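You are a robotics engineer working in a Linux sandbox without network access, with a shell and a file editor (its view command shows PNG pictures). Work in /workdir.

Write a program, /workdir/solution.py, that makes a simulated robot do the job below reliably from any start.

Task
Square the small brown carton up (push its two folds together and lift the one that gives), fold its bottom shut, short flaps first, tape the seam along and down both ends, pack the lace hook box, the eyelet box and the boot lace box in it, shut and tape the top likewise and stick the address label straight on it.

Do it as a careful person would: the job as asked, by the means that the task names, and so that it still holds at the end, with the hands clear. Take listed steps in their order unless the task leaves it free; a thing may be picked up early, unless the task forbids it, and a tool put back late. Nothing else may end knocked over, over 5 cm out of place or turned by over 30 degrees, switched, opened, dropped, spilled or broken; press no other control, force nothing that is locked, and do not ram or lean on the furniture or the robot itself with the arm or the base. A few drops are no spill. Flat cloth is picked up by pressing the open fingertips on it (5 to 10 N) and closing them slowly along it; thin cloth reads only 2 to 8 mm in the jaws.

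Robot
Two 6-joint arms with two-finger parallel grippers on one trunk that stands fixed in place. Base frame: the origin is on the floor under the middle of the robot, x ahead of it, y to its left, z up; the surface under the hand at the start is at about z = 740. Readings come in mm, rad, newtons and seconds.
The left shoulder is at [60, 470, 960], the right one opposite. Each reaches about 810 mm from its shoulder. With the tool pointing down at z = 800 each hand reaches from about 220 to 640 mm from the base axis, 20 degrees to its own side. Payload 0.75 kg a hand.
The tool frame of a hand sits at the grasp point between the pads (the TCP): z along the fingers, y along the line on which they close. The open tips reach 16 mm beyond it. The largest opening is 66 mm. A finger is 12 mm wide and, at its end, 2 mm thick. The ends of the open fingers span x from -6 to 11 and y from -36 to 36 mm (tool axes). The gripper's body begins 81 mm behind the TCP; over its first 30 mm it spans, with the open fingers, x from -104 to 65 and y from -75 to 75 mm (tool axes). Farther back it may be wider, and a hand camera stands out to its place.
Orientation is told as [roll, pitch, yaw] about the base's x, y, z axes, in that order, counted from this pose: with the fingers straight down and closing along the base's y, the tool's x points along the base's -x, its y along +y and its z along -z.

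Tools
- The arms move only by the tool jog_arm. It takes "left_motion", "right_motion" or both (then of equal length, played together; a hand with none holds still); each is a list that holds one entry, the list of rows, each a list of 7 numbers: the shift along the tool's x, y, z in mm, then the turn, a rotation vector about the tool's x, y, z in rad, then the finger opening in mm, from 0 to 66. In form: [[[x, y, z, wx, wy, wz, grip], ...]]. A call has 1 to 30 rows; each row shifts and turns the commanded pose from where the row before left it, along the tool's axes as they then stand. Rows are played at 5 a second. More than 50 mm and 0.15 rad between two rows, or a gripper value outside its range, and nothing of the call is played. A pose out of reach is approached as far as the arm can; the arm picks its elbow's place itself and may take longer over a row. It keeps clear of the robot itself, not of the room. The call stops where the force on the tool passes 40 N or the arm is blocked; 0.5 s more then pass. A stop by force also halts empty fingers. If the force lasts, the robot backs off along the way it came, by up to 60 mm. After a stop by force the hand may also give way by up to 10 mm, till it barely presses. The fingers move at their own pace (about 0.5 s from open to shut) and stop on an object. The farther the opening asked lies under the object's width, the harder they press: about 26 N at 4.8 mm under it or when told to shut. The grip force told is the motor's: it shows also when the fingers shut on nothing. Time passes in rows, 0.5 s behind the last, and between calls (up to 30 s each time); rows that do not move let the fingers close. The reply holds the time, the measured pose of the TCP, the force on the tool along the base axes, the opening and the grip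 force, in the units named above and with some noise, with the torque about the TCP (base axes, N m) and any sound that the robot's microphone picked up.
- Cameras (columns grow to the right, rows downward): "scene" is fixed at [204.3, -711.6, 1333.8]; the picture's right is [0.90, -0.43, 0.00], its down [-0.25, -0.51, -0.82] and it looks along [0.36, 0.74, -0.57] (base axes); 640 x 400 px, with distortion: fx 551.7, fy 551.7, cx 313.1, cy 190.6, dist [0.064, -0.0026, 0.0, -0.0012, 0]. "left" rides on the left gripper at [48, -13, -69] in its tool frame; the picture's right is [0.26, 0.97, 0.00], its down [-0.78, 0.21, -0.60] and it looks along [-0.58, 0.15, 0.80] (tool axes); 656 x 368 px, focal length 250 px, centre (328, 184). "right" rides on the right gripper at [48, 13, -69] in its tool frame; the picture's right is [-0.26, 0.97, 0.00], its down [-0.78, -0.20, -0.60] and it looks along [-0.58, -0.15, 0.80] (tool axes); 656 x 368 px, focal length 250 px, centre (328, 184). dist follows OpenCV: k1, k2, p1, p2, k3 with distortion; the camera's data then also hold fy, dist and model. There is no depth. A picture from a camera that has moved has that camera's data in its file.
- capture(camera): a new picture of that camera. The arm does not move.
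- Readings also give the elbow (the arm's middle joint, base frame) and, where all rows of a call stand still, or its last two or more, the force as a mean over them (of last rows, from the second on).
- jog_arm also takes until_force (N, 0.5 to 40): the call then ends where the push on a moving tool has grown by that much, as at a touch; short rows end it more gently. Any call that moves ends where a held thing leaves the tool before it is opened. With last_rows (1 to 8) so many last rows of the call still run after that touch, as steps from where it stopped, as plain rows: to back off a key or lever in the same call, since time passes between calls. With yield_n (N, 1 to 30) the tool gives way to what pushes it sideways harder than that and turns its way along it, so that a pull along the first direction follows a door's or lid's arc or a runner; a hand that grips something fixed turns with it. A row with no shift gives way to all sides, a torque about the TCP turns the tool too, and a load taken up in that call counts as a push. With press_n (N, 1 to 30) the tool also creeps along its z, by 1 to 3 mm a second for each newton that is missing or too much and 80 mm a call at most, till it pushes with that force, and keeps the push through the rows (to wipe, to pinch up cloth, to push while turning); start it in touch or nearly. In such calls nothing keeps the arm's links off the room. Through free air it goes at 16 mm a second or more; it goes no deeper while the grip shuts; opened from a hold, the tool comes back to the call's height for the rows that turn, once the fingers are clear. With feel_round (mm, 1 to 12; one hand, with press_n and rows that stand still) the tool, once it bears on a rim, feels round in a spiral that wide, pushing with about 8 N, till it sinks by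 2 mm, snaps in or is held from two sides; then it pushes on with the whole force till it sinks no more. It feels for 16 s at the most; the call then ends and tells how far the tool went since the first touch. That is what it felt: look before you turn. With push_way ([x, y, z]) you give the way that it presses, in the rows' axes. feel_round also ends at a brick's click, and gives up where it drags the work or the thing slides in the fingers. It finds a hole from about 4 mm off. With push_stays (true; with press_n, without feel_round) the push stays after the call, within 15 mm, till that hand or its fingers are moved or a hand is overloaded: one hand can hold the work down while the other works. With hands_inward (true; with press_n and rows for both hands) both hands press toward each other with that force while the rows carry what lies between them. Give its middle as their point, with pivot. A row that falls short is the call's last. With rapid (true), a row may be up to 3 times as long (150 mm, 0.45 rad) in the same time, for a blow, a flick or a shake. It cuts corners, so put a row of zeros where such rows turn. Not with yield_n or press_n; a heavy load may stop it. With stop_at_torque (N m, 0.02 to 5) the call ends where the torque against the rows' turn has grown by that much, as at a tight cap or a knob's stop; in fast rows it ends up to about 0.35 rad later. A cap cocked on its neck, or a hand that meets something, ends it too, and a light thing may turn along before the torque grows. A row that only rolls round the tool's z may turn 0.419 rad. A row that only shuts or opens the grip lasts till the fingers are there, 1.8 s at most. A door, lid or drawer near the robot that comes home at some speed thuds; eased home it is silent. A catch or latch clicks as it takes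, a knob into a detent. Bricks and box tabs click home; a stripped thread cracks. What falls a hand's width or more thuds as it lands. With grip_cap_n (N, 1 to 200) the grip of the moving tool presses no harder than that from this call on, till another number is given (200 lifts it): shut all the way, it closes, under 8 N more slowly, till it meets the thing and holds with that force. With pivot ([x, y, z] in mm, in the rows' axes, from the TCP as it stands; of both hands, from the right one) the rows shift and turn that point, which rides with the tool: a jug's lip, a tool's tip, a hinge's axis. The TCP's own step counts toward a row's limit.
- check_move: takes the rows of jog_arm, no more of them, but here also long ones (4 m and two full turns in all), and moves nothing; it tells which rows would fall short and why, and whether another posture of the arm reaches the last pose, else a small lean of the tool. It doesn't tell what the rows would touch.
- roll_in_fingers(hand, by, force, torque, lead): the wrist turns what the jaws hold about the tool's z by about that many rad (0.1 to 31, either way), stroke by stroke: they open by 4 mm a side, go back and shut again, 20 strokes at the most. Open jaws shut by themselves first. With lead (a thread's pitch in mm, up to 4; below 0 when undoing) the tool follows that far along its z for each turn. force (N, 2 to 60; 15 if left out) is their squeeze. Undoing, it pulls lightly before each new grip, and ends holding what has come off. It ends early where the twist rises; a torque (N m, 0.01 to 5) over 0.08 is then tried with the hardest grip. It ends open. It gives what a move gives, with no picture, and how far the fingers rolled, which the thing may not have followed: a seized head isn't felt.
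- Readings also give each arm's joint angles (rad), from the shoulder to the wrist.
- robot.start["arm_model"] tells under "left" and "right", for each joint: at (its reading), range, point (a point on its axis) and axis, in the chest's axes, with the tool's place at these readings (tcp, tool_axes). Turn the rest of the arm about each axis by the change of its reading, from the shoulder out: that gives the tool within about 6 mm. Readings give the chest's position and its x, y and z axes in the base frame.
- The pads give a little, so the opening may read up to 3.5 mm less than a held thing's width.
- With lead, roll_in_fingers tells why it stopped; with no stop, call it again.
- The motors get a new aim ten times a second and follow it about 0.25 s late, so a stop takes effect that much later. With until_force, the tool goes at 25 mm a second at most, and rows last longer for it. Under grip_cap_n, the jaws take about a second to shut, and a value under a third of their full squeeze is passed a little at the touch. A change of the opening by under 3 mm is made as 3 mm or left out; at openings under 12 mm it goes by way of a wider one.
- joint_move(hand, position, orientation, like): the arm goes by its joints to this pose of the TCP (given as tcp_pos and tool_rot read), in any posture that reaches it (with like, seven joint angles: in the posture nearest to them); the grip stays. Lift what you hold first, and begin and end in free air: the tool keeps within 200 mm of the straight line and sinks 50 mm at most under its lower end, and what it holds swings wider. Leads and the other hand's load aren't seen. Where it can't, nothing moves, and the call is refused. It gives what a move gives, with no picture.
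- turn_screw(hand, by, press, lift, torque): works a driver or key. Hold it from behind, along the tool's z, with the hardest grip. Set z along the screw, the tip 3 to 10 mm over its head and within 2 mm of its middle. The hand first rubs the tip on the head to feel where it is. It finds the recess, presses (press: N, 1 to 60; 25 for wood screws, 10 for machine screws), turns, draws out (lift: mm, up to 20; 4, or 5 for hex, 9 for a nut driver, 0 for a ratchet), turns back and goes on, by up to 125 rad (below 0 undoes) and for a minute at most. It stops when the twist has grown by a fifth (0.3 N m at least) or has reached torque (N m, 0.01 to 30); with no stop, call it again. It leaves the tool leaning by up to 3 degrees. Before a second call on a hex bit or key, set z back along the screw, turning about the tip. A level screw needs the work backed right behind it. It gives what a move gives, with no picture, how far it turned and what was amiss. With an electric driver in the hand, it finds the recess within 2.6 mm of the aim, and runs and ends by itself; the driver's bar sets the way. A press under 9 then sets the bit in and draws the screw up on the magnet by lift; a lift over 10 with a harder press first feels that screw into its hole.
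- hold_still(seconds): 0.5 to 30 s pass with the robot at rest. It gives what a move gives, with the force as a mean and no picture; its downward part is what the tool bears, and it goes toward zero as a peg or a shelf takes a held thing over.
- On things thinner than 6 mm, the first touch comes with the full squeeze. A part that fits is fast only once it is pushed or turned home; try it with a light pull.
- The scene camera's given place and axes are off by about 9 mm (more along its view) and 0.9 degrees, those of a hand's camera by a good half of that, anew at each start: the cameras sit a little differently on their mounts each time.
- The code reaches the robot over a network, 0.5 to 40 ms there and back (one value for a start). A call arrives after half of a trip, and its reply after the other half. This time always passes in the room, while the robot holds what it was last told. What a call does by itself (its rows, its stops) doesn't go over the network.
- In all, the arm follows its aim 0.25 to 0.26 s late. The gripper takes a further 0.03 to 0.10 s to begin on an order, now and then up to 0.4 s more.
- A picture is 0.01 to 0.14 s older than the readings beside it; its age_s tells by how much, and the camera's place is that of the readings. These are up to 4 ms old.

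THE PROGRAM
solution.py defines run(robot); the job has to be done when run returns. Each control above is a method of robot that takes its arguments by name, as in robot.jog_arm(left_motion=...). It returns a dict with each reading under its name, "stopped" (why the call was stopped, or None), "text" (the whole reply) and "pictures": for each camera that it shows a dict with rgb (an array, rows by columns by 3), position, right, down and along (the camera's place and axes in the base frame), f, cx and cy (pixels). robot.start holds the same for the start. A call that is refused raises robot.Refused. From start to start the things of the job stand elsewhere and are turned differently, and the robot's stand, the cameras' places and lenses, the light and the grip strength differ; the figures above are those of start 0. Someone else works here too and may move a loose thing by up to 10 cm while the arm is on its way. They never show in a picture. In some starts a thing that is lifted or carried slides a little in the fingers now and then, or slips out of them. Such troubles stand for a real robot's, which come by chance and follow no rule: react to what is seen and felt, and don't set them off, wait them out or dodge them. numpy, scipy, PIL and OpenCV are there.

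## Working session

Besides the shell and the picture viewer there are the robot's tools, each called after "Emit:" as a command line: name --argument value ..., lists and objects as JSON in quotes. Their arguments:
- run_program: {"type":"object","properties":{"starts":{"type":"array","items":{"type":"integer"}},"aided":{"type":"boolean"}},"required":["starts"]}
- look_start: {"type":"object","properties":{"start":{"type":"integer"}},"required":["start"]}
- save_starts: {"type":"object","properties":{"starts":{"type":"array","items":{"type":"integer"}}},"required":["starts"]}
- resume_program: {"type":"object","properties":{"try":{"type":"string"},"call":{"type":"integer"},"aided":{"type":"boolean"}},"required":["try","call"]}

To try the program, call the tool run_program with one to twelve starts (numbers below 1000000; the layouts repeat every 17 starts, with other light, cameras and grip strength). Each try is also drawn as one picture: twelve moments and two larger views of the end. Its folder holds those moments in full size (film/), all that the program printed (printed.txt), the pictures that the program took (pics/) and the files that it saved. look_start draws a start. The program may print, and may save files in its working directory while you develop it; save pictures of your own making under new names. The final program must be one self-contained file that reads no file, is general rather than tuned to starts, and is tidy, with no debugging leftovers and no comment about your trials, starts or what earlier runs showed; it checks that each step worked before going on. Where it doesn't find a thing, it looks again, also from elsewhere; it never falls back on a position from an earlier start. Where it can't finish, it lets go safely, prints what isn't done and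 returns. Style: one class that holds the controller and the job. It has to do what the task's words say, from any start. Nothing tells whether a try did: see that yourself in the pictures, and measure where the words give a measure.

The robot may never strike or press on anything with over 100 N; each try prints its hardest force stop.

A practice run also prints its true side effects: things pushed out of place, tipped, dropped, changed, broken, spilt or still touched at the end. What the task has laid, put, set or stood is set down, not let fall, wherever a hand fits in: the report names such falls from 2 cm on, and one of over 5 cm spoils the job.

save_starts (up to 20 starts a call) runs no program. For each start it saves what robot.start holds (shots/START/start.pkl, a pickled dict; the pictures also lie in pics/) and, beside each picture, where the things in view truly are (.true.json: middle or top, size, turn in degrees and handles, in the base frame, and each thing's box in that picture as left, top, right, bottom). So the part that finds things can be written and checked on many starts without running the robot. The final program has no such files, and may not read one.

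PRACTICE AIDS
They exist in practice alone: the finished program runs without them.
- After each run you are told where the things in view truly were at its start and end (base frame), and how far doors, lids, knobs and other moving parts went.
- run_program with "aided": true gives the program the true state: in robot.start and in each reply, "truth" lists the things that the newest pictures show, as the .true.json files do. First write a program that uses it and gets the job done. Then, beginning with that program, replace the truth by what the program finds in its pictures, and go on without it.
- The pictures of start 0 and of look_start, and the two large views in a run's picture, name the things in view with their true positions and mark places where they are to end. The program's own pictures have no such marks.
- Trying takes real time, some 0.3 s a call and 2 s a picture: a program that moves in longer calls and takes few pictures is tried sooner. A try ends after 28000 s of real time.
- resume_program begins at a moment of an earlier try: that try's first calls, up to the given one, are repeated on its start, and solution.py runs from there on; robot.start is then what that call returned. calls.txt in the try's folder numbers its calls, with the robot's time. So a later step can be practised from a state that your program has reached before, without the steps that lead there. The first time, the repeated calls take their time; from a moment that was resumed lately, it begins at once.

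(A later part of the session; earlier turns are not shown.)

```bash
cd /workdir && cat src/50_square.py
```

```text
    # ----------------------------------------------------------------------------------- squaring and standing up

    def push_board(self):
        """Push the board a little to the left if it takes up the place where both hands can work on the carton."""
        needed = upturned_carton(np.r_[RIGHTMOST_SPOT, 90, np.zeros(4)])
        if self.leeway(needed, *(set(self.things) - {'board'}), fixtures=False) > 0:
            return

        def way(dip):
            place = self.place_of('board')
            return [absolute(place, tip_at(np.array([0, along - BOARD[1] / 2, up]), pointing(90, dip)))
                    for along, up in ((-14, 110), (-14, 6), (BOARD_SHIFT - 4, 6), (BOARD_SHIFT - 20, 6))]

        above, before, end, clear = way(self.prepare('right', ((dip, way(dip)[:2]) for dip in (68, 76)), ['table'], 66))
        self.move(12, right=shifted(before, 12 * Z))
        self.settle('right')
        self.move(4, right=before)
        self.move(4, right=end)
        self.settle('right')
        self.move(8, right=clear)
        self.nudge('right', 110 * Z)
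        by = self.place_of('board')[1][:2, 1] * BOARD_SHIFT
        for name in ('board', *GOODS):
            self.things[name].at[:2] += by

    def by_lying(self, along, up):
        """A point by the lying carton: from the middle of its lower wall toward its right fold, and over the table."""
        at = self.things['carton'].at
        return np.r_[at[:2], TABLE + up] + along * level(at[2])

    def lower_finger(self, along, up, axes, out):
        """The pose that has the end of the lower finger, this far off the tool's axis, at a point by the carton."""
        return tip_at(self.by_lying(along, up), axes, FINGERTIP - Y * out * np.sign(axes[2, 1]))

    def stop_way(self, heading, dip, roll):
        """How the shut left fingers come to stand on the table, with their upper edge against the left fold."""
        axes = pointing(self.things['carton'].at[2] + heading, dip, roll)
        return [self.lower_finger(along, up, axes, 2.5) for along, up in ((-140, 95), (-114, 12), (-104, 0))]

    def hook(self, roll, angle, out=0, dx=0, dz=0):
        """The pose of the right fingertip at the right fold, or this far out from it, with the carton thus open."""
        along, up, _ = blend(X, Y, angle) * (2 * SHORT + 1 + out)
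        axes = pointing(self.things['carton'].at[2] + 180, 65, roll)
        return self.lower_finger(LONG + along + dx, CARD + up + dz, axes, 20)

    def leaning(self, roll, angle):
        """The same, bearing down on the fold, so that the carton does not slide while it is leant over."""
        return (*self.hook(roll, angle, np.interp(angle, (108, 134), (-8, -1))), -np.interp(angle, (100, 125), (7, 0)) * Z)

    def hook_way(self, roll):
        first = self.things['carton'].at[3]
        return [self.hook(roll, first, 15, 0, 85), self.hook(roll, first, 11)] + [
            self.hook(roll, angle) for angle in np.linspace(first, 133, 6)]

    def squaring_room(self, enough):
        """The least room that hands and carton would have in squaring it and standing it up, where it lies."""
        at, ignore = self.things['carton'].at, ('carton', 'table', *SIDE)
        room = self.leeway(lying_carton(np.r_[at[:3], 133]), 'carton', fixtures=False)
        for hand, way, choices, opening in (('right', self.hook_way, ROLLS, 40), ('left', self.stop_way, STOPS, 0),
                                            ('right', self.raising_way, RAISINGS, 52)):
            if room >= enough:
                options = ((choice, way(*choice)) for choice in choices)
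                room = min(room, self.choose(hand, options, ignore, opening, enough).room)
        return room

    def roomy_place(self):
        """The nearest place for the flat carton that leaves good room to work, or else as much as there is."""
        here = self.things['carton'].at
        places = [np.array([*place, here[3]], float)
                  for place in product(range(340, 480, 15), range(-240, -50, 15), range(-111, -68, 7))]
        places.sort(key=lambda at: np.linalg.norm((at - here) * [1, 1, 3, 0]))
        for enough, at in product((16, 10, 5, 0), places):
            with self.supposing('carton', at):
                if self.leeway(lying_carton(at), 'carton') > enough and self.squaring_room(enough) >= enough:
                    return at
        raise RuntimeError('there is no room to square the carton')

    def slide_flat(self):
        """Press both right fingertips on the flat carton and slide it to where there is room to work on it."""
        carton, goal = self.things['carton'], self.roomy_place()

        def way(heading, dip):
            pose = tip_at(np.array([SHORT, 0, 3 * CARD]), pointing(heading, dip))
            start, end = (absolute((np.r_[at[:2], TABLE], yawed(at[2])), pose) for at in (carton.at, goal))
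            return [shifted(start, 170 * Z), start, end, shifted(end, 140 * Z)]

        _, start, end, above = self.reach_for('right', 'carton', way, list(product((90, 135), (86, 80))), 66, ['table'])
        self.move(15, right=shifted(start, 12 * Z))
        self.move(4, 3, right=(*start, -14 * Z))
        self.move(8, right=(*end, 5 * unit(end[0] - start[0]) - 14 * Z))
        self.move(4, 3, right=end)
        carton.at = goal
        self.move(8, right=above)
        self.inspect('carton', 'right')

    def break_open(self, roll, height):
        """Push the flat carton's folds together and lift the right one, which gives only if met at its crease."""
        carton, along = self.things['carton'], level(self.things['carton'].at[2])
        stop = self.aim('left')
        self.move(4, 2, right=(*self.hook(roll, 0, 10, 0, -CARD), -8 * Z))
        table = self.miss('right')[2]
        self.move(3, right=self.hook(roll, 0, 8, 0, table + height - CARD))
        self.settle('right', within=0.5)
        for angle, force in ((0, 6), (0, 22), (17, 22), (35, 10)):
            rise = 0 if angle else height - CARD
            self.move(5, 4, left=(*stop, force * along - 6 * Z),
                      right=(*self.hook(roll, angle, 0, 0, table + rise), -force * along))
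            spare = (self.miss('right') - self.miss('left')) @ along
            if (angle, force) == (0, 6):
                carton.at[:2] += np.clip(spare + 1, -8, 8) * along[:2]
            elif spare < -10:
                self.move(5, right=self.hook(roll, angle, 0, 0, 25), left=shifted(stop, 15 * Z))
                return False
        if spare > 7:
            self.move(5, right=(*self.hook(roll, 2, 0, 0, table), -10 * along), left=(*stop, 10 * along))
            self.move(5, right=self.hook(roll, 2, 10, 0, table), left=shifted(stop, -5 * along))
        return spare <= 7

    def square_up(self):
        """Open the flat carton, and lean it over the other way till its creases let it stand square."""
        carton, heights = self.things['carton'], [9.5, 10.5, 8.5, 9.5, 11.5, 7.5, 9.5]
        carton.spread, carton.least = (12, 12, 5, 20), (-np.inf, -np.inf, -np.inf, 2)
        while carton.at[3] < 84:
            if not heights:
                raise RuntimeError('the carton does not open square')
            for enough in (8, 6, 3, 0):
                if carton.at[3] < 60 and self.squaring_room(enough) < enough:
                    self.slide_flat()
            self.reach_for('left', 'carton', self.stop_way, STOPS, 0, ['table'])
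            roll, = self.prepare('right', ((choice, self.hook_way(*choice)) for choice in ROLLS), ('carton', 'table'), 40)
            if self.refresh('carton', [self.snap('right'), self.snap('left')], 'right') < 15:
                self.open_carton(roll, heights.pop(0))
            self.inspect('carton', 'right')

    def open_carton(self, roll, height):
        carton = self.things['carton']
        axes, angle = self.aim('left')[1], carton.at[3]
        self.move(left=self.lower_finger(-114, 12, axes, 2.5), right=self.hook(roll, angle, 11, 0, 8))
        self.settle(*SIDE)
        self.move(4, left=(*self.lower_finger(-112, 0, axes, 2.5), -5 * Z))
        self.move(4, left=self.lower_finger(-104, self.miss('left')[2] - 1, axes, 2.5))
        if angle > 8 or self.break_open(roll, height):
            self.move(5, left=self.aim('left'), right=self.hook(roll, angle if angle > 8 else 35, 0, -8))
            self.play(right=[self.hook(roll, a, 0, -7) for a in np.linspace(max(angle, 35), 82, 13)])
            if np.linalg.norm(self.miss('right')) > 18:
                self.play(right=[self.hook(roll, a, 0, -3) for a in range(77, 30, -5)])
                raise RuntimeError('the opening carton is caught on something')
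            self.move(3, 4, right=self.leaning(roll, 81))
            carton.at[3] = 90
            self.nudge('left', 15 * unit(Z - axes[:, 2]))
            self.withdraw('left', 190)
            self.play(right=[self.leaning(roll, a) for a in np.linspace(82, 134, 13)])
            self.wait(30)
            self.play(right=[self.hook(roll, a, 0, -9, np.interp(a, (70, 100, 130), (12, 0, -6)))
                             for a in range(125, 69, -5)])
            self.nudge('right', 40 * Z)
        else:
            self.withdraw('left')
        self.withdraw('right', 70)
        self.park('left')

    @staticmethod
    def pinch(crease, yaw, pitch, heading=0, aside=0, back=38):
        """The pose of the fingers on a long flap; it rises by this pitch from its crease, toward the carton's right."""
        axes = yawed(yaw - 90) @ spin(1, np.radians(pitch))
        return tip_at(crease + axes @ [-back, aside, 0], axes @ pointing(heading, 0, -90), 3 * X)

    @staticmethod
    def right_crease(spot, rim):
        return np.r_[spot[:2], rim] + (SHORT + CARD / 2) * level(spot[2] - 90)

    def free_spot(self, spot, shape, needs=lambda at: []):
        """The place near this one where the standing carton has room, and a way for each (hand, opening, ways)."""
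        best, found = -np.inf, None
        for cost, shift in SHIFTS:
            at = np.r_[np.add(spot, shift), 90, np.zeros(4)]
            if 10 - cost > best:
                room = min(10, self.leeway(shape(at), 'carton') - 5)
                for hand, opening, ways in needs(at) if room - cost > best else []:
                    if room - cost > best:
                        room = min(room, self.choose(hand, ways, ('carton', *SIDE), opening, room).room)
                if room > -3 and room - cost > best:
                    best, found = room - cost, at
        if found is None:
            raise RuntimeError('there is no free place for the carton')
        return found

    def raising_way(self, heading, dip, early, spot=FOLDING_SPOT):
        """How the right hand takes the lying carton by its upper bottom flap and stands it on its top flaps."""
        yaw = self.things['carton'].at[2] + 180
        crease = self.by_lying(0, 2 * SHORT + 1.5 * CARD) + HIGH * level(yaw + 90)
        end = self.right_crease(spot, TABLE + FLAP + 2 * HIGH)
        rise = 40 * level(yaw - 90) * (1 - early) + early * (end - crease) * [1, 1, 0] + 90 * Z
        swing = [self.pinch(crease + rise * [t, t, np.sin(min(1, 1.6 * t) * np.pi / 2)], yaw, dip + (90 - dip) * t, heading)
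                 for t in np.linspace(0, 1, 12)]
        before = shifted(swing[0], 62 * level(yaw + 90) - 3 * Z)
        rest = self.pinch(end, spot[2], 90, heading)
        return [shifted(before, 30 * Z), before, *swing, shifted(rest, 50 * Z), rest]

    def carry_by_flap(self, way):
        """Shut the fingers on a flap at the way's first pose, carry the carton along it and let go."""
        self.move(12, right=way[0])
        self.settle('right')
        if not 1 < self.fingers('right', 0) < 7:
            self.fingers('right', 44)
            self.nudge('right', -65 * way[0][1][:, 2], 12)
            raise RuntimeError('the fingers missed the flap')
        self.play(right=[pose for a, b in zip(way, way[1:-1]) for pose in between(a, b, 15, 4.5)])
        self.set_down('right', way[-1], 28)
        self.fingers('right', 36)

    def stand_up(self):
        """Stand the squared carton on its top flaps."""
        carton, spot = self.things['carton'], self.free_spot(FOLDING_SPOT, upturned_carton)
        way = self.reach_for('right', 'carton', self.raising_way, [(*choice, spot) for choice in RAISINGS], 52)
        self.move(right=way[1])
        self.carry_by_flap(way[2:])
        spot[3] = carton.at[3]
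        self.stands(upturned_carton, spot, TABLE + FLAP + 2 * HIGH)
        self.nudge('right', -80 * self.aim('right')[1][:, 2])
        self.inspect('carton', 'right', 'left')

    def stands(self, shape, at, rim):
        """Note that the carton now stands with open flaps, whose long creases are at this height."""
        self.add('carton', shape, at, ('card',), ('amber',), (12, 12, 6, 5, 15, 15, 15, 15), range(-30, 150, 10)).rim = rim

    def working_ways(self, at):
        """The tightest ways that the hands take at the carton if it stands here: in taping it and clamping it."""
        with self.supposing('carton', at):
            flap, dips, (roll,), aside = LONG_PUSHERS['left']
            holding = self.pushing(flap, 100, dips, roll, aside), self.holding(-58, -2, 0, -35), self.holding(0, 55, 0, 0)
            needs = [('right', 22, [(None, self.far_way(*FAR_STARTS[2]) + self.near_way(NEAR_PITCHES[-1]))]),
                     ('left', 50, [(None, [pose[:2] for pose in holding])])]
            if self.things['carton'].shape is upturned_carton:
                needs += self.turning_ways(np.r_[at[:2], TURNED_YAW], 0.15)
            return needs

    def shift_carton(self, spot):
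        """Lift the empty carton by a long flap and stand it on the free place nearest to the spot."""
        carton = self.things['carton']
        spot = self.free_spot(spot, carton.shape, self.working_ways)

        def way(heading):
            pitch = 90 - carton.at[4]
            start = self.pinch(self.right_crease(carton.at, carton.rim), carton.at[2], pitch, heading)
            end = self.pinch(self.right_crease(spot, carton.rim), spot[2], pitch, heading)
            return [shifted(start, -85 * start[1][:, 2]), start, shifted(start, 28 * Z), shifted(end, 28 * Z), end]

        self.carry_by_flap(self.reach_for('right', 'carton', way, [(0,), (15,), (-15,)], 36)[1:])
        carton.at[:3] = spot[:3]
        self.nudge('right', -80 * self.aim('right')[1][:, 2])
        self.inspect('carton', 'right', 'left')
```

```bash
cd /workdir && cat src/60_shut.py
```

```text
    # ---------------------------------------------------------------------------------------------------- flaps

    def by_carton(self, along, across, up=0):
        """A point by the standing carton: from the middle of its upper creases toward its far end, left and up."""
        carton = self.things['carton']
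        x, y, yaw, corner = carton.at[:4]
        return np.r_[x, y, carton.rim + up] + along * level(yaw) + across * level(yaw + corner)

    def on_flap(self, flap, angle, radius, axes, aside=0, gap=0):
        """The pose with the fingertips on the outside of a flap (right, far, left, near) that is folded this far."""
        inward = level(self.things['carton'].at[2] + 90 + 90 * flap)
        crease = self.by_carton(*((0, -SHORT), (LONG, 0), (0, SHORT), (-LONG, 0))[flap], -CARD * (flap % 2))
        face = blend(-inward, Z, angle)
        gap += CARD + 5 * abs(axes[:, 0] @ face)
        return tip_at(crease + aside * np.cross(inward, Z) + radius * blend(Z, inward, angle) + gap * face, axes)

    def pushing(self, flap, angle, dips, roll, aside=0, gap=0):
        """The pose of a hand that folds a flap from behind; it dips more steeply as the flap goes down."""
        axes = pointing(self.things['carton'].at[2] + 90 + 90 * flap, np.interp(angle, (0, 90), dips), roll)
        return self.on_flap(flap, angle, np.interp(angle, (0, 90), (52, 47)), axes, aside, gap)

    def face_flaps(self, pushers, opening):
        """Bring each hand behind its flap; gives for each its pose as a function of the flap's angle."""
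        poses = {}
        for hand, (flap, dips, rolls, aside) in pushers.items():
            first = min(self.things['carton'].at[4 + flap], 0)

            def way(roll):
                behind = self.pushing(flap, first, dips, roll, aside, 30)
                return [shifted(behind, 40 * Z), behind] + [self.pushing(flap, a, dips, roll, aside) for a in (0, 50, 100)]

            roll = self.prepare(hand, ((roll, way(roll)) for roll in rolls), ['carton'], opening)
            poses[hand] = partial(self.pushing, flap, dips=dips, roll=roll, aside=aside)
        self.move(**{hand: poses[hand](min(self.things['carton'].at[4 + pushers[hand][0]], 0), gap=12) for hand in poses})
        self.settle(*poses)
        return poses

    def fold_both(self, poses, left, right):
        """Fold two flaps at once, each from one angle to another."""
        count = int(max(np.ptp(left), np.ptp(right)) / 5) + 2
        self.play(left=[poses['left'](a) for a in np.linspace(*left, count)],
                  right=[poses['right'](a) for a in np.linspace(*right, count)])

    def start_short_flaps(self):
        """Fold both short flaps in at once, since one hand alone would only push the empty carton away."""
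        poses = self.face_flaps(SHORT_PUSHERS, 40)
        self.fold_both(poses, (0, 95), (0, 95))
        self.wait(3)
        self.fold_both(poses, (95, 35), (95, 35))
        self.things['carton'].at[[5, 7]] = 50
        for hand in SIDE:
            self.withdraw(hand, 70)
            self.park(hand)
        self.inspect('carton', 'right', 'left')
        if min(self.things['carton'].at[[5, 7]]) < 20:
            raise RuntimeError('a short flap still stands')

    def crease_short_flap(self, flap):
        """Fold a short flap in and squeeze it toward its wall, so far that it springs back only to level."""
        carton = self.things['carton']

        def pose(side, opening, inside, up):
            point = self.by_carton((2 - flap) * (LONG - inside + opening / 2), 20 * side, up - CARD)
            return tip_at(point, pointing(carton.at[2] + 90 * side, 83))

        ways = ((side, [pose(side, *station) for station in [(12, -34, 85), *CREASING]]) for side in (1, -1))
        side = self.prepare('right', ways, ['carton'], 12)
        self.move(right=pose(side, *CREASING[0]))
        self.settle('right')
        for station in CREASING[1:]:
            self.arm['right'].grip = float(station[0])
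            self.move(5, right=pose(side, *station))
        self.fingers('right', 19)
        squeeze = self.wait(15)['right_grasp_force']
        self.fingers('right', 66)
        self.nudge('right', 40 * Z, 6)
        self.nudge('right', 90 * Z)
        if squeeze < 0.7:
            raise RuntimeError('the fingers missed the short flap')
        carton.at[4 + flap] = 90

    def crease_short_flaps(self):
        for flap, hands in ((1, ['right']), (3, SIDE)):
            self.crease_short_flap(flap)
            self.inspect('carton', *hands)

    def holding(self, along, across, up, heading, force=0):
        """The pose of the open left fingertips on the shut long flaps."""
        axes = pointing(self.things['carton'].at[2] - 90 + heading, 35)
        return (*tip_at(self.by_carton(along, across, up), axes, FINGERTIP + 5 * X), -force * Z)

    def shut_long_flaps(self):
        """Fold the long flaps down, and leave the left hand on them with a fingertip on each."""
        carton = self.things['carton']
        poses = self.face_flaps(LONG_PUSHERS, 50)
        self.fold_both(poses, (0, 35), (0, 35))
        if max(np.linalg.norm(self.miss(hand)) for hand in SIDE) > 19:
            self.fold_both(poses, (35, -10), (35, -10))
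            self.caught = True
            raise RuntimeError('a long flap catches on a short one')
        for left, right in (((35, 20), (35, 70)), ((20, 15), (70, 100)), ((15, 98), (100, 100))):
            self.fold_both(poses, left, right)
        self.move(8, left=self.holding(-55, 14, 0, -30))
        self.move(5, left=self.holding(-58, -2, 0, -35))
        self.move(5, 4, left=self.holding(-58, -2, 0, -35, 20))
        carton.at[4:8] = 90
        self.withdraw('right', 100)
        views = [self.peek('right', self.by_carton(0, 0, -40), carton.at[2] + 45, 45, 330), self.snap('scene')]
        if not self.recognise('carton', views, carton.at) or self.flaps_open():
            raise RuntimeError('the long flaps are not held shut')

    # --------------------------------------------------------------------------------------------------- taping

    def place_of(self, name):
        at = self.things[name].at
        return np.r_[at[:2], at[3]], yawed(at[2])

    def take_up(self, hand, name, grip, weight=0):
        """Note that the hand now holds a thing; grip is the tool's pose in the thing's axes."""
        arm = self.arm[hand]
        arm.held, arm.grasp = (name, self.things.pop(name)), grip
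        thing = arm.held[1]
        points = (dots((thing.bulk or thing.shape)(np.zeros(4))) - grip[0]) @ grip[1]
        points = points[np.linalg.norm(points, axis=1) > 30]
        arm.spheres = np.c_[points, np.full(len(points), 3)][::len(points) // 150 + 1]
        arm.loads = [((GUN_ROLL - grip[0]) @ grip[1], weight * Z)]

    def put_down(self, hand):
        """Note that the hand holds its thing no longer; gives the thing."""
        arm = self.arm[hand]
        (name, thing), arm.held = arm.held, None
        arm.spheres, arm.loads, arm.tip = np.zeros((0, 4)), [], FINGERTIP
        self.things[name] = thing
        return thing

    def gun_way(self, dip):
        """How the right hand takes the lying gun: so that the handle's end comes to bear under the gripper's body."""
        place = self.place_of('tape gun')
        return [absolute(place, (GUN_GRIP + off, pointing(0, dip))) for off in ([-30, 0, 75], [-18, 0, 10], 0, 90 * Z)]

    def fetch_gun(self):
        arm = self.arm['right']
        _, near, grasp, above = self.reach_for('right', 'tape gun', self.gun_way, [(35,)], 54)
        self.move(right=near)
        self.settle('right')
        self.move(10, right=grasp)
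        self.settle('right')
        if not 16 < self.fingers('right', 0) < 28:
            raise RuntimeError("the fingers missed the gun's handle")
        if self.gun_home is None:
            self.gun_home = self.things['tape gun'].at
        self.take_up('right', 'tape gun', GUN_GRASP, GUN_WEIGHT)
        arm.tip = (GUN_ROLLER - GUN_GRIP) @ arm.grasp[1]
        self.move(12, right=above)

    def rolling(self, along, up, pitch, load=0, press=0):
        """The pose that has the gun's roller at this place on the seam's line, with the gun's nose down by pitch.

        Load 1 is a firm push toward the far end, press a force downward; the hand turns against the twist that
        they give the gun in the fingers.
        """
        yaw, lever = self.things['carton'].at[2], spin(1, np.radians(pitch)) @ UPRIGHT @ (GUN_ROLLER - GUN_GRIP)
        twist = GUN_TWIST * (load + press / GUN_PUSH * lever[0] / lever[2])
        axes = yawed(yaw) @ spin(1, np.radians(pitch - twist)) @ UPRIGHT @ GUN_GRASP[1]
        return self.by_carton(along, 0, CARD + up) - yawed(yaw) @ lever, axes, GUN_PUSH * load * level(yaw) - press * Z

    def far_way(self, pitch, up):
        """The gun's way from behind the carton up its far wall and onto the top."""
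        stations = (WALL + 28, 10, 64), (WALL + 12, up, pitch), (WALL, -9, pitch - 6, -1), (WALL + 3, 20, 64)
        return [self.rolling(*station)[:2] for station in stations]

    def near_way(self, pitch):
        """The gun's way along the top, down the near wall and away."""
        stations = ((80, 12, 62), (-88, 12, pitch + 3), (-WALL - 8, 16, pitch), (-WALL - 8, -20, pitch),
                    (-WALL, -52, pitch, 1), (-WALL - 12, -45, 48), (-WALL - 12, 45, 48))
        return [self.rolling(*station)[:2] for station in stations]

    def roll(self, *stations, step=6):
        for station in stations:
            self.move(step, 3, right=self.rolling(*station))

    def roll_on_wall(self, end, up, pitch, least):
        """Roll to this height on the far (1) or near (-1) wall, pressing ever harder till tape is heard to pay out."""
        rips = self.heard.count('rip')
        for load in np.arange(least, 1.7, 0.15):
            self.roll((end * WALL, up, pitch, -end * load), step=5)
            if self.heard.count('rip') > rips:
                return load
        raise RuntimeError('the tape did not stick')

    def touch_wall(self, end, up, pitch):
        """Stick the tape to a wall; gives a load under which it goes on sticking."""
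        load = max(self.roll_on_wall(end, up, pitch, 0.45) + 0.15, 0.9)
        self.roll((end * WALL, up, pitch, -end * load))
        return load

    def start_tape(self):
        """Roll the tape up the far wall and onto the top."""
        carton = self.things['carton']
        ways = ((far, self.far_way(*far) + self.near_way(near)) for far in FAR_STARTS for near in NEAR_PITCHES)
        pitch, up = self.prepare('right', ways, ['carton', 'left'], enough=8)
        self.move(12, right=self.rolling(WALL + 12, up, pitch))
        self.settle('right')
        self.heard = ''
        self.roll_on_wall(1, -9, pitch - 6, self.touch_wall(1, up, pitch))
        along = level(carton.at[2])
        carton.at[:2] += along[:2] * np.clip(self.miss('right') @ along, -15, 0)
        self.roll((WALL + 4, -9, pitch - 6), (WALL + 4, 20, 64), (79, 20, 62), (79, 12, 62, 0, 11), step=8)
        if self.miss('right')[2] < -13:
            raise RuntimeError('the roller did not get onto the top')

    def round_near_edge(self, pitch):
        """Take the roller over the top's near edge; it stays high if the carton has been drawn along."""
        carton = self.things['carton']
        for _ in range(3):
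            self.roll((-WALL - 8, 14, pitch), (-WALL - 8, -6, pitch))
            if self.miss('right')[2] < 9:
                return self.roll((-WALL - 6, -20, pitch))
            self.roll((-WALL - 8, 12, pitch))
            carton.at[:2] -= 12 * level(carton.at[2])[:2]
        raise RuntimeError('the roller did not get past the edge')

    def finish_tape(self):
        """With the left hand moved aside, roll the tape along the seam and down the near wall, and cut it there."""
        for station in ((-64, 0, 14, -35), (-68, 68, 19, -35), (-40, 70, 25, 0), (0, 55, 20, 0)):
            self.move(12, left=self.holding(*station))
        self.move(6, left=self.holding(0, 55, 0, 0, 13))
        ways = ((pitch, self.near_way(pitch)) for pitch in NEAR_PITCHES)
        pitch = self.choose('right', ways, ['carton', 'left'], enough=6).choice
        self.roll((-20, 12, 52, 0, 11), (-88, 12, pitch + 3, 0, 10), step=8)
        self.roll((-92, 16, pitch + 1))
        self.move(6, 3, left=self.holding(0, 55, 0, 0, 20))
        self.round_near_edge(pitch)
        load = self.touch_wall(-1, -22, pitch)
        self.torn = 'snap' in self.heard
        load = self.roll_on_wall(-1, -52, pitch, load)
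        for tipped in (50, 58, 66):
            if self.heard.rfind('rip') > self.heard.rfind('snap'):
                self.roll((-WALL, -52, tipped, load), step=5)
        self.roll((-WALL - 12, -45, 48), (-WALL - 12, 45, 48), step=12)
        self.move(6, left=self.holding(0, 55, 12, 0))
        self.withdraw('left')

    def return_gun(self):
        """Lay the gun down where it was first taken from."""
        at = self.gun_home
        rest = absolute((np.r_[at[:2], at[3]], yawed(at[2])), GUN_GRASP)
        self.travel('right', self.choose('right', [(None, [shifted(rest, 90 * Z), rest])], ['table']).start)
        self.set_down('right', rest, 24)
        self.put_down('right').at, self.gun_home = at, None
        self.fingers('right', 54)
        self.move(10, right=shifted(rest, yawed(at[2]) @ [-18, 0, 10]))
        self.move(right=shifted(rest, yawed(at[2]) @ [-30, 0, 85]))

    def taped(self):
        """Whether the flaps are shut and tape shows along the seam and down the ends, wherever a camera faces them."""
        views = self.inspect('carton', 'right', 'left', dip=35)
        yaw = self.things['carton'].at[2]
        stations = [(along, CARD, Z) for along in range(-90, 91, 45)]
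        stations += [(end * (LONG + CARD), -down, end * level(yaw)) for end in (1, -1) for down in (10, 28)]
        for along, up, normal in stations:
            points, contrasts = np.array([self.by_carton(along, across, up) for across in (-8, 8, -52, -44, 44, 52)]), []
            for view in views:
                lens = self.lens(view)
                pixels = self.project(view, lens, points).T[::-1]
                if unit(lens[0] - points[0]) @ normal > 0.4 and map_coordinates(view.bright, pixels, order=1).min() > 35:
                    amber = map_coordinates(cv2.blur(view.chroma[..., 0] - view.chroma[..., 1], (3, 3)), pixels, order=1)
                    contrasts.append(amber[:2].min() - np.median(amber[2:]))
            if max(contrasts, default=1) < 0.15:
                return False
        return not self.flaps_open()

    def flaps_open(self):
        return min(self.things['carton'].at[[4, 6]]) < 75

    def shut_and_tape(self):
        """Shut the flaps on top and tape them, as far as that is still to do."""
        if self.flaps_open() or self.torn or not self.taped():
            self.inspect('tape gun', 'right', dip=70, distance=330)
            self.hold_shut()
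            self.fetch_gun()
            self.start_tape()
            self.finish_tape()
            self.return_gun()
            self.park('left')
            if self.torn or not self.taped():
                raise RuntimeError('the tape does not run along the seam and down both ends in one piece')
        elif self.gun_home is not None:
            self.inspect('tape gun', 'right', dip=70, distance=330)
            self.fetch_gun()
            self.return_gun()

    def hold_shut(self):
        """Shut what flaps are open, and hold them down with the left hand."""
        if not self.flaps_open():
            self.prepare('left', [(None, [self.holding(-58, -2, up, -35) for up in (60, 0)])], ['carton'], 50)
            self.move(8, left=self.holding(-58, -2, 5, -35))
            return self.move(5, 4, left=self.holding(-58, -2, 0, -35, 20))
        if self.caught:
            self.crease_short_flaps()
            self.caught = False
        self.shut_long_flaps()

    # ---------------------------------------------------------------------------------------------- turning over

    def clamping(self, hand, spot, roll, part, lift, gap=0, force=0):
        """The pose of a hand on its long wall, when this part of the carton's half turn to the spot is done."""
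        at = self.things['carton'].at
        yaw = at[2] + (spot[2] - at[2]) * part - 12 * np.sin(np.pi * part)
        inward = level(yaw + 90 * SIDE[hand])
        turned = turn(180 * part * level(yaw - 90))
        low = (brick((-LONG - CARD, 0, -FLAP - 36), (LONG + CARD, 0, 68.5)) @ (turned @ yawed(yaw)).T)[:, 2].min()
        middle = np.r_[at[:2] + (spot[:2] - at[:2]) * part, TABLE - low + lift]
        if hand == 'left':
            axes = pointing(yaw - 90, 10, roll)
        else:
            up = turn(roll * inward) @ turned[:, 2]
            axes = frame(blend(inward, -up, 10 - 20 * part), up)
        return (*tip_at(middle - inward * (SHORT + CARD + gap + 5 * abs(axes[:, 0] @ inward)), axes), force * inward)

    def turning_ways(self, spot, part=1):
        """For each hand, its opening and the ways in which it could do this part of the half turn."""
        def way(hand, roll):
            pose = partial(self.clamping, hand, spot, roll)
            turning = [pose(t, 22) for t in np.linspace(0, part, int(8 * part) + 1)]
            return [shifted(pose(0, 0, 25), 60 * Z), pose(0, 0, 25), *turning] + [pose(1, 0, 20)] * (part == 1)

        return [(hand, opening, [(roll, way(hand, roll)) for roll in rolls])
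                for hand, opening, rolls in (('right', 56, CLAMP_ROLLS), ('left', 0, [0]))]

    def turn_over(self):
        """Clamp the carton between both hands and turn it end over end; the shut left fingers are its pivot."""
        spot = self.free_spot((*self.things['carton'].at[:2], TURNED_YAW), upright_carton, self.turning_ways)
        pose = {hand: partial(self.clamping, hand, spot, self.prepare(hand, ways, ['carton'], opening))
                for hand, opening, ways in self.turning_ways(spot)}

        def both(*where):
            return {hand: pose[hand](*where) for hand in SIDE}

        self.move(**both(0, 0, 25))
        self.settle(*SIDE)
        self.move(8, **both(0, 0, 1))
        self.move(8, 4, **both(0, 0, 0, 18))
        self.move(5, **both(0, 22, 0, 18))
        self.play(**{hand: [pose[hand](t, 22, 0, 18) for t in np.linspace(0, 1, 46)] for hand in SIDE})
        self.move(4, **both(1, -1, 0, 18))
        self.move(4, 3, **both(1, -1))
        self.move(10, **both(1, 0, 20))
        self.stands(upright_carton, spot, TABLE + CARD + 2 * HIGH - 1)
        for hand in SIDE:
            self.nudge(hand, 130 * Z)
        self.inspect('carton', 'right', 'left')
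```

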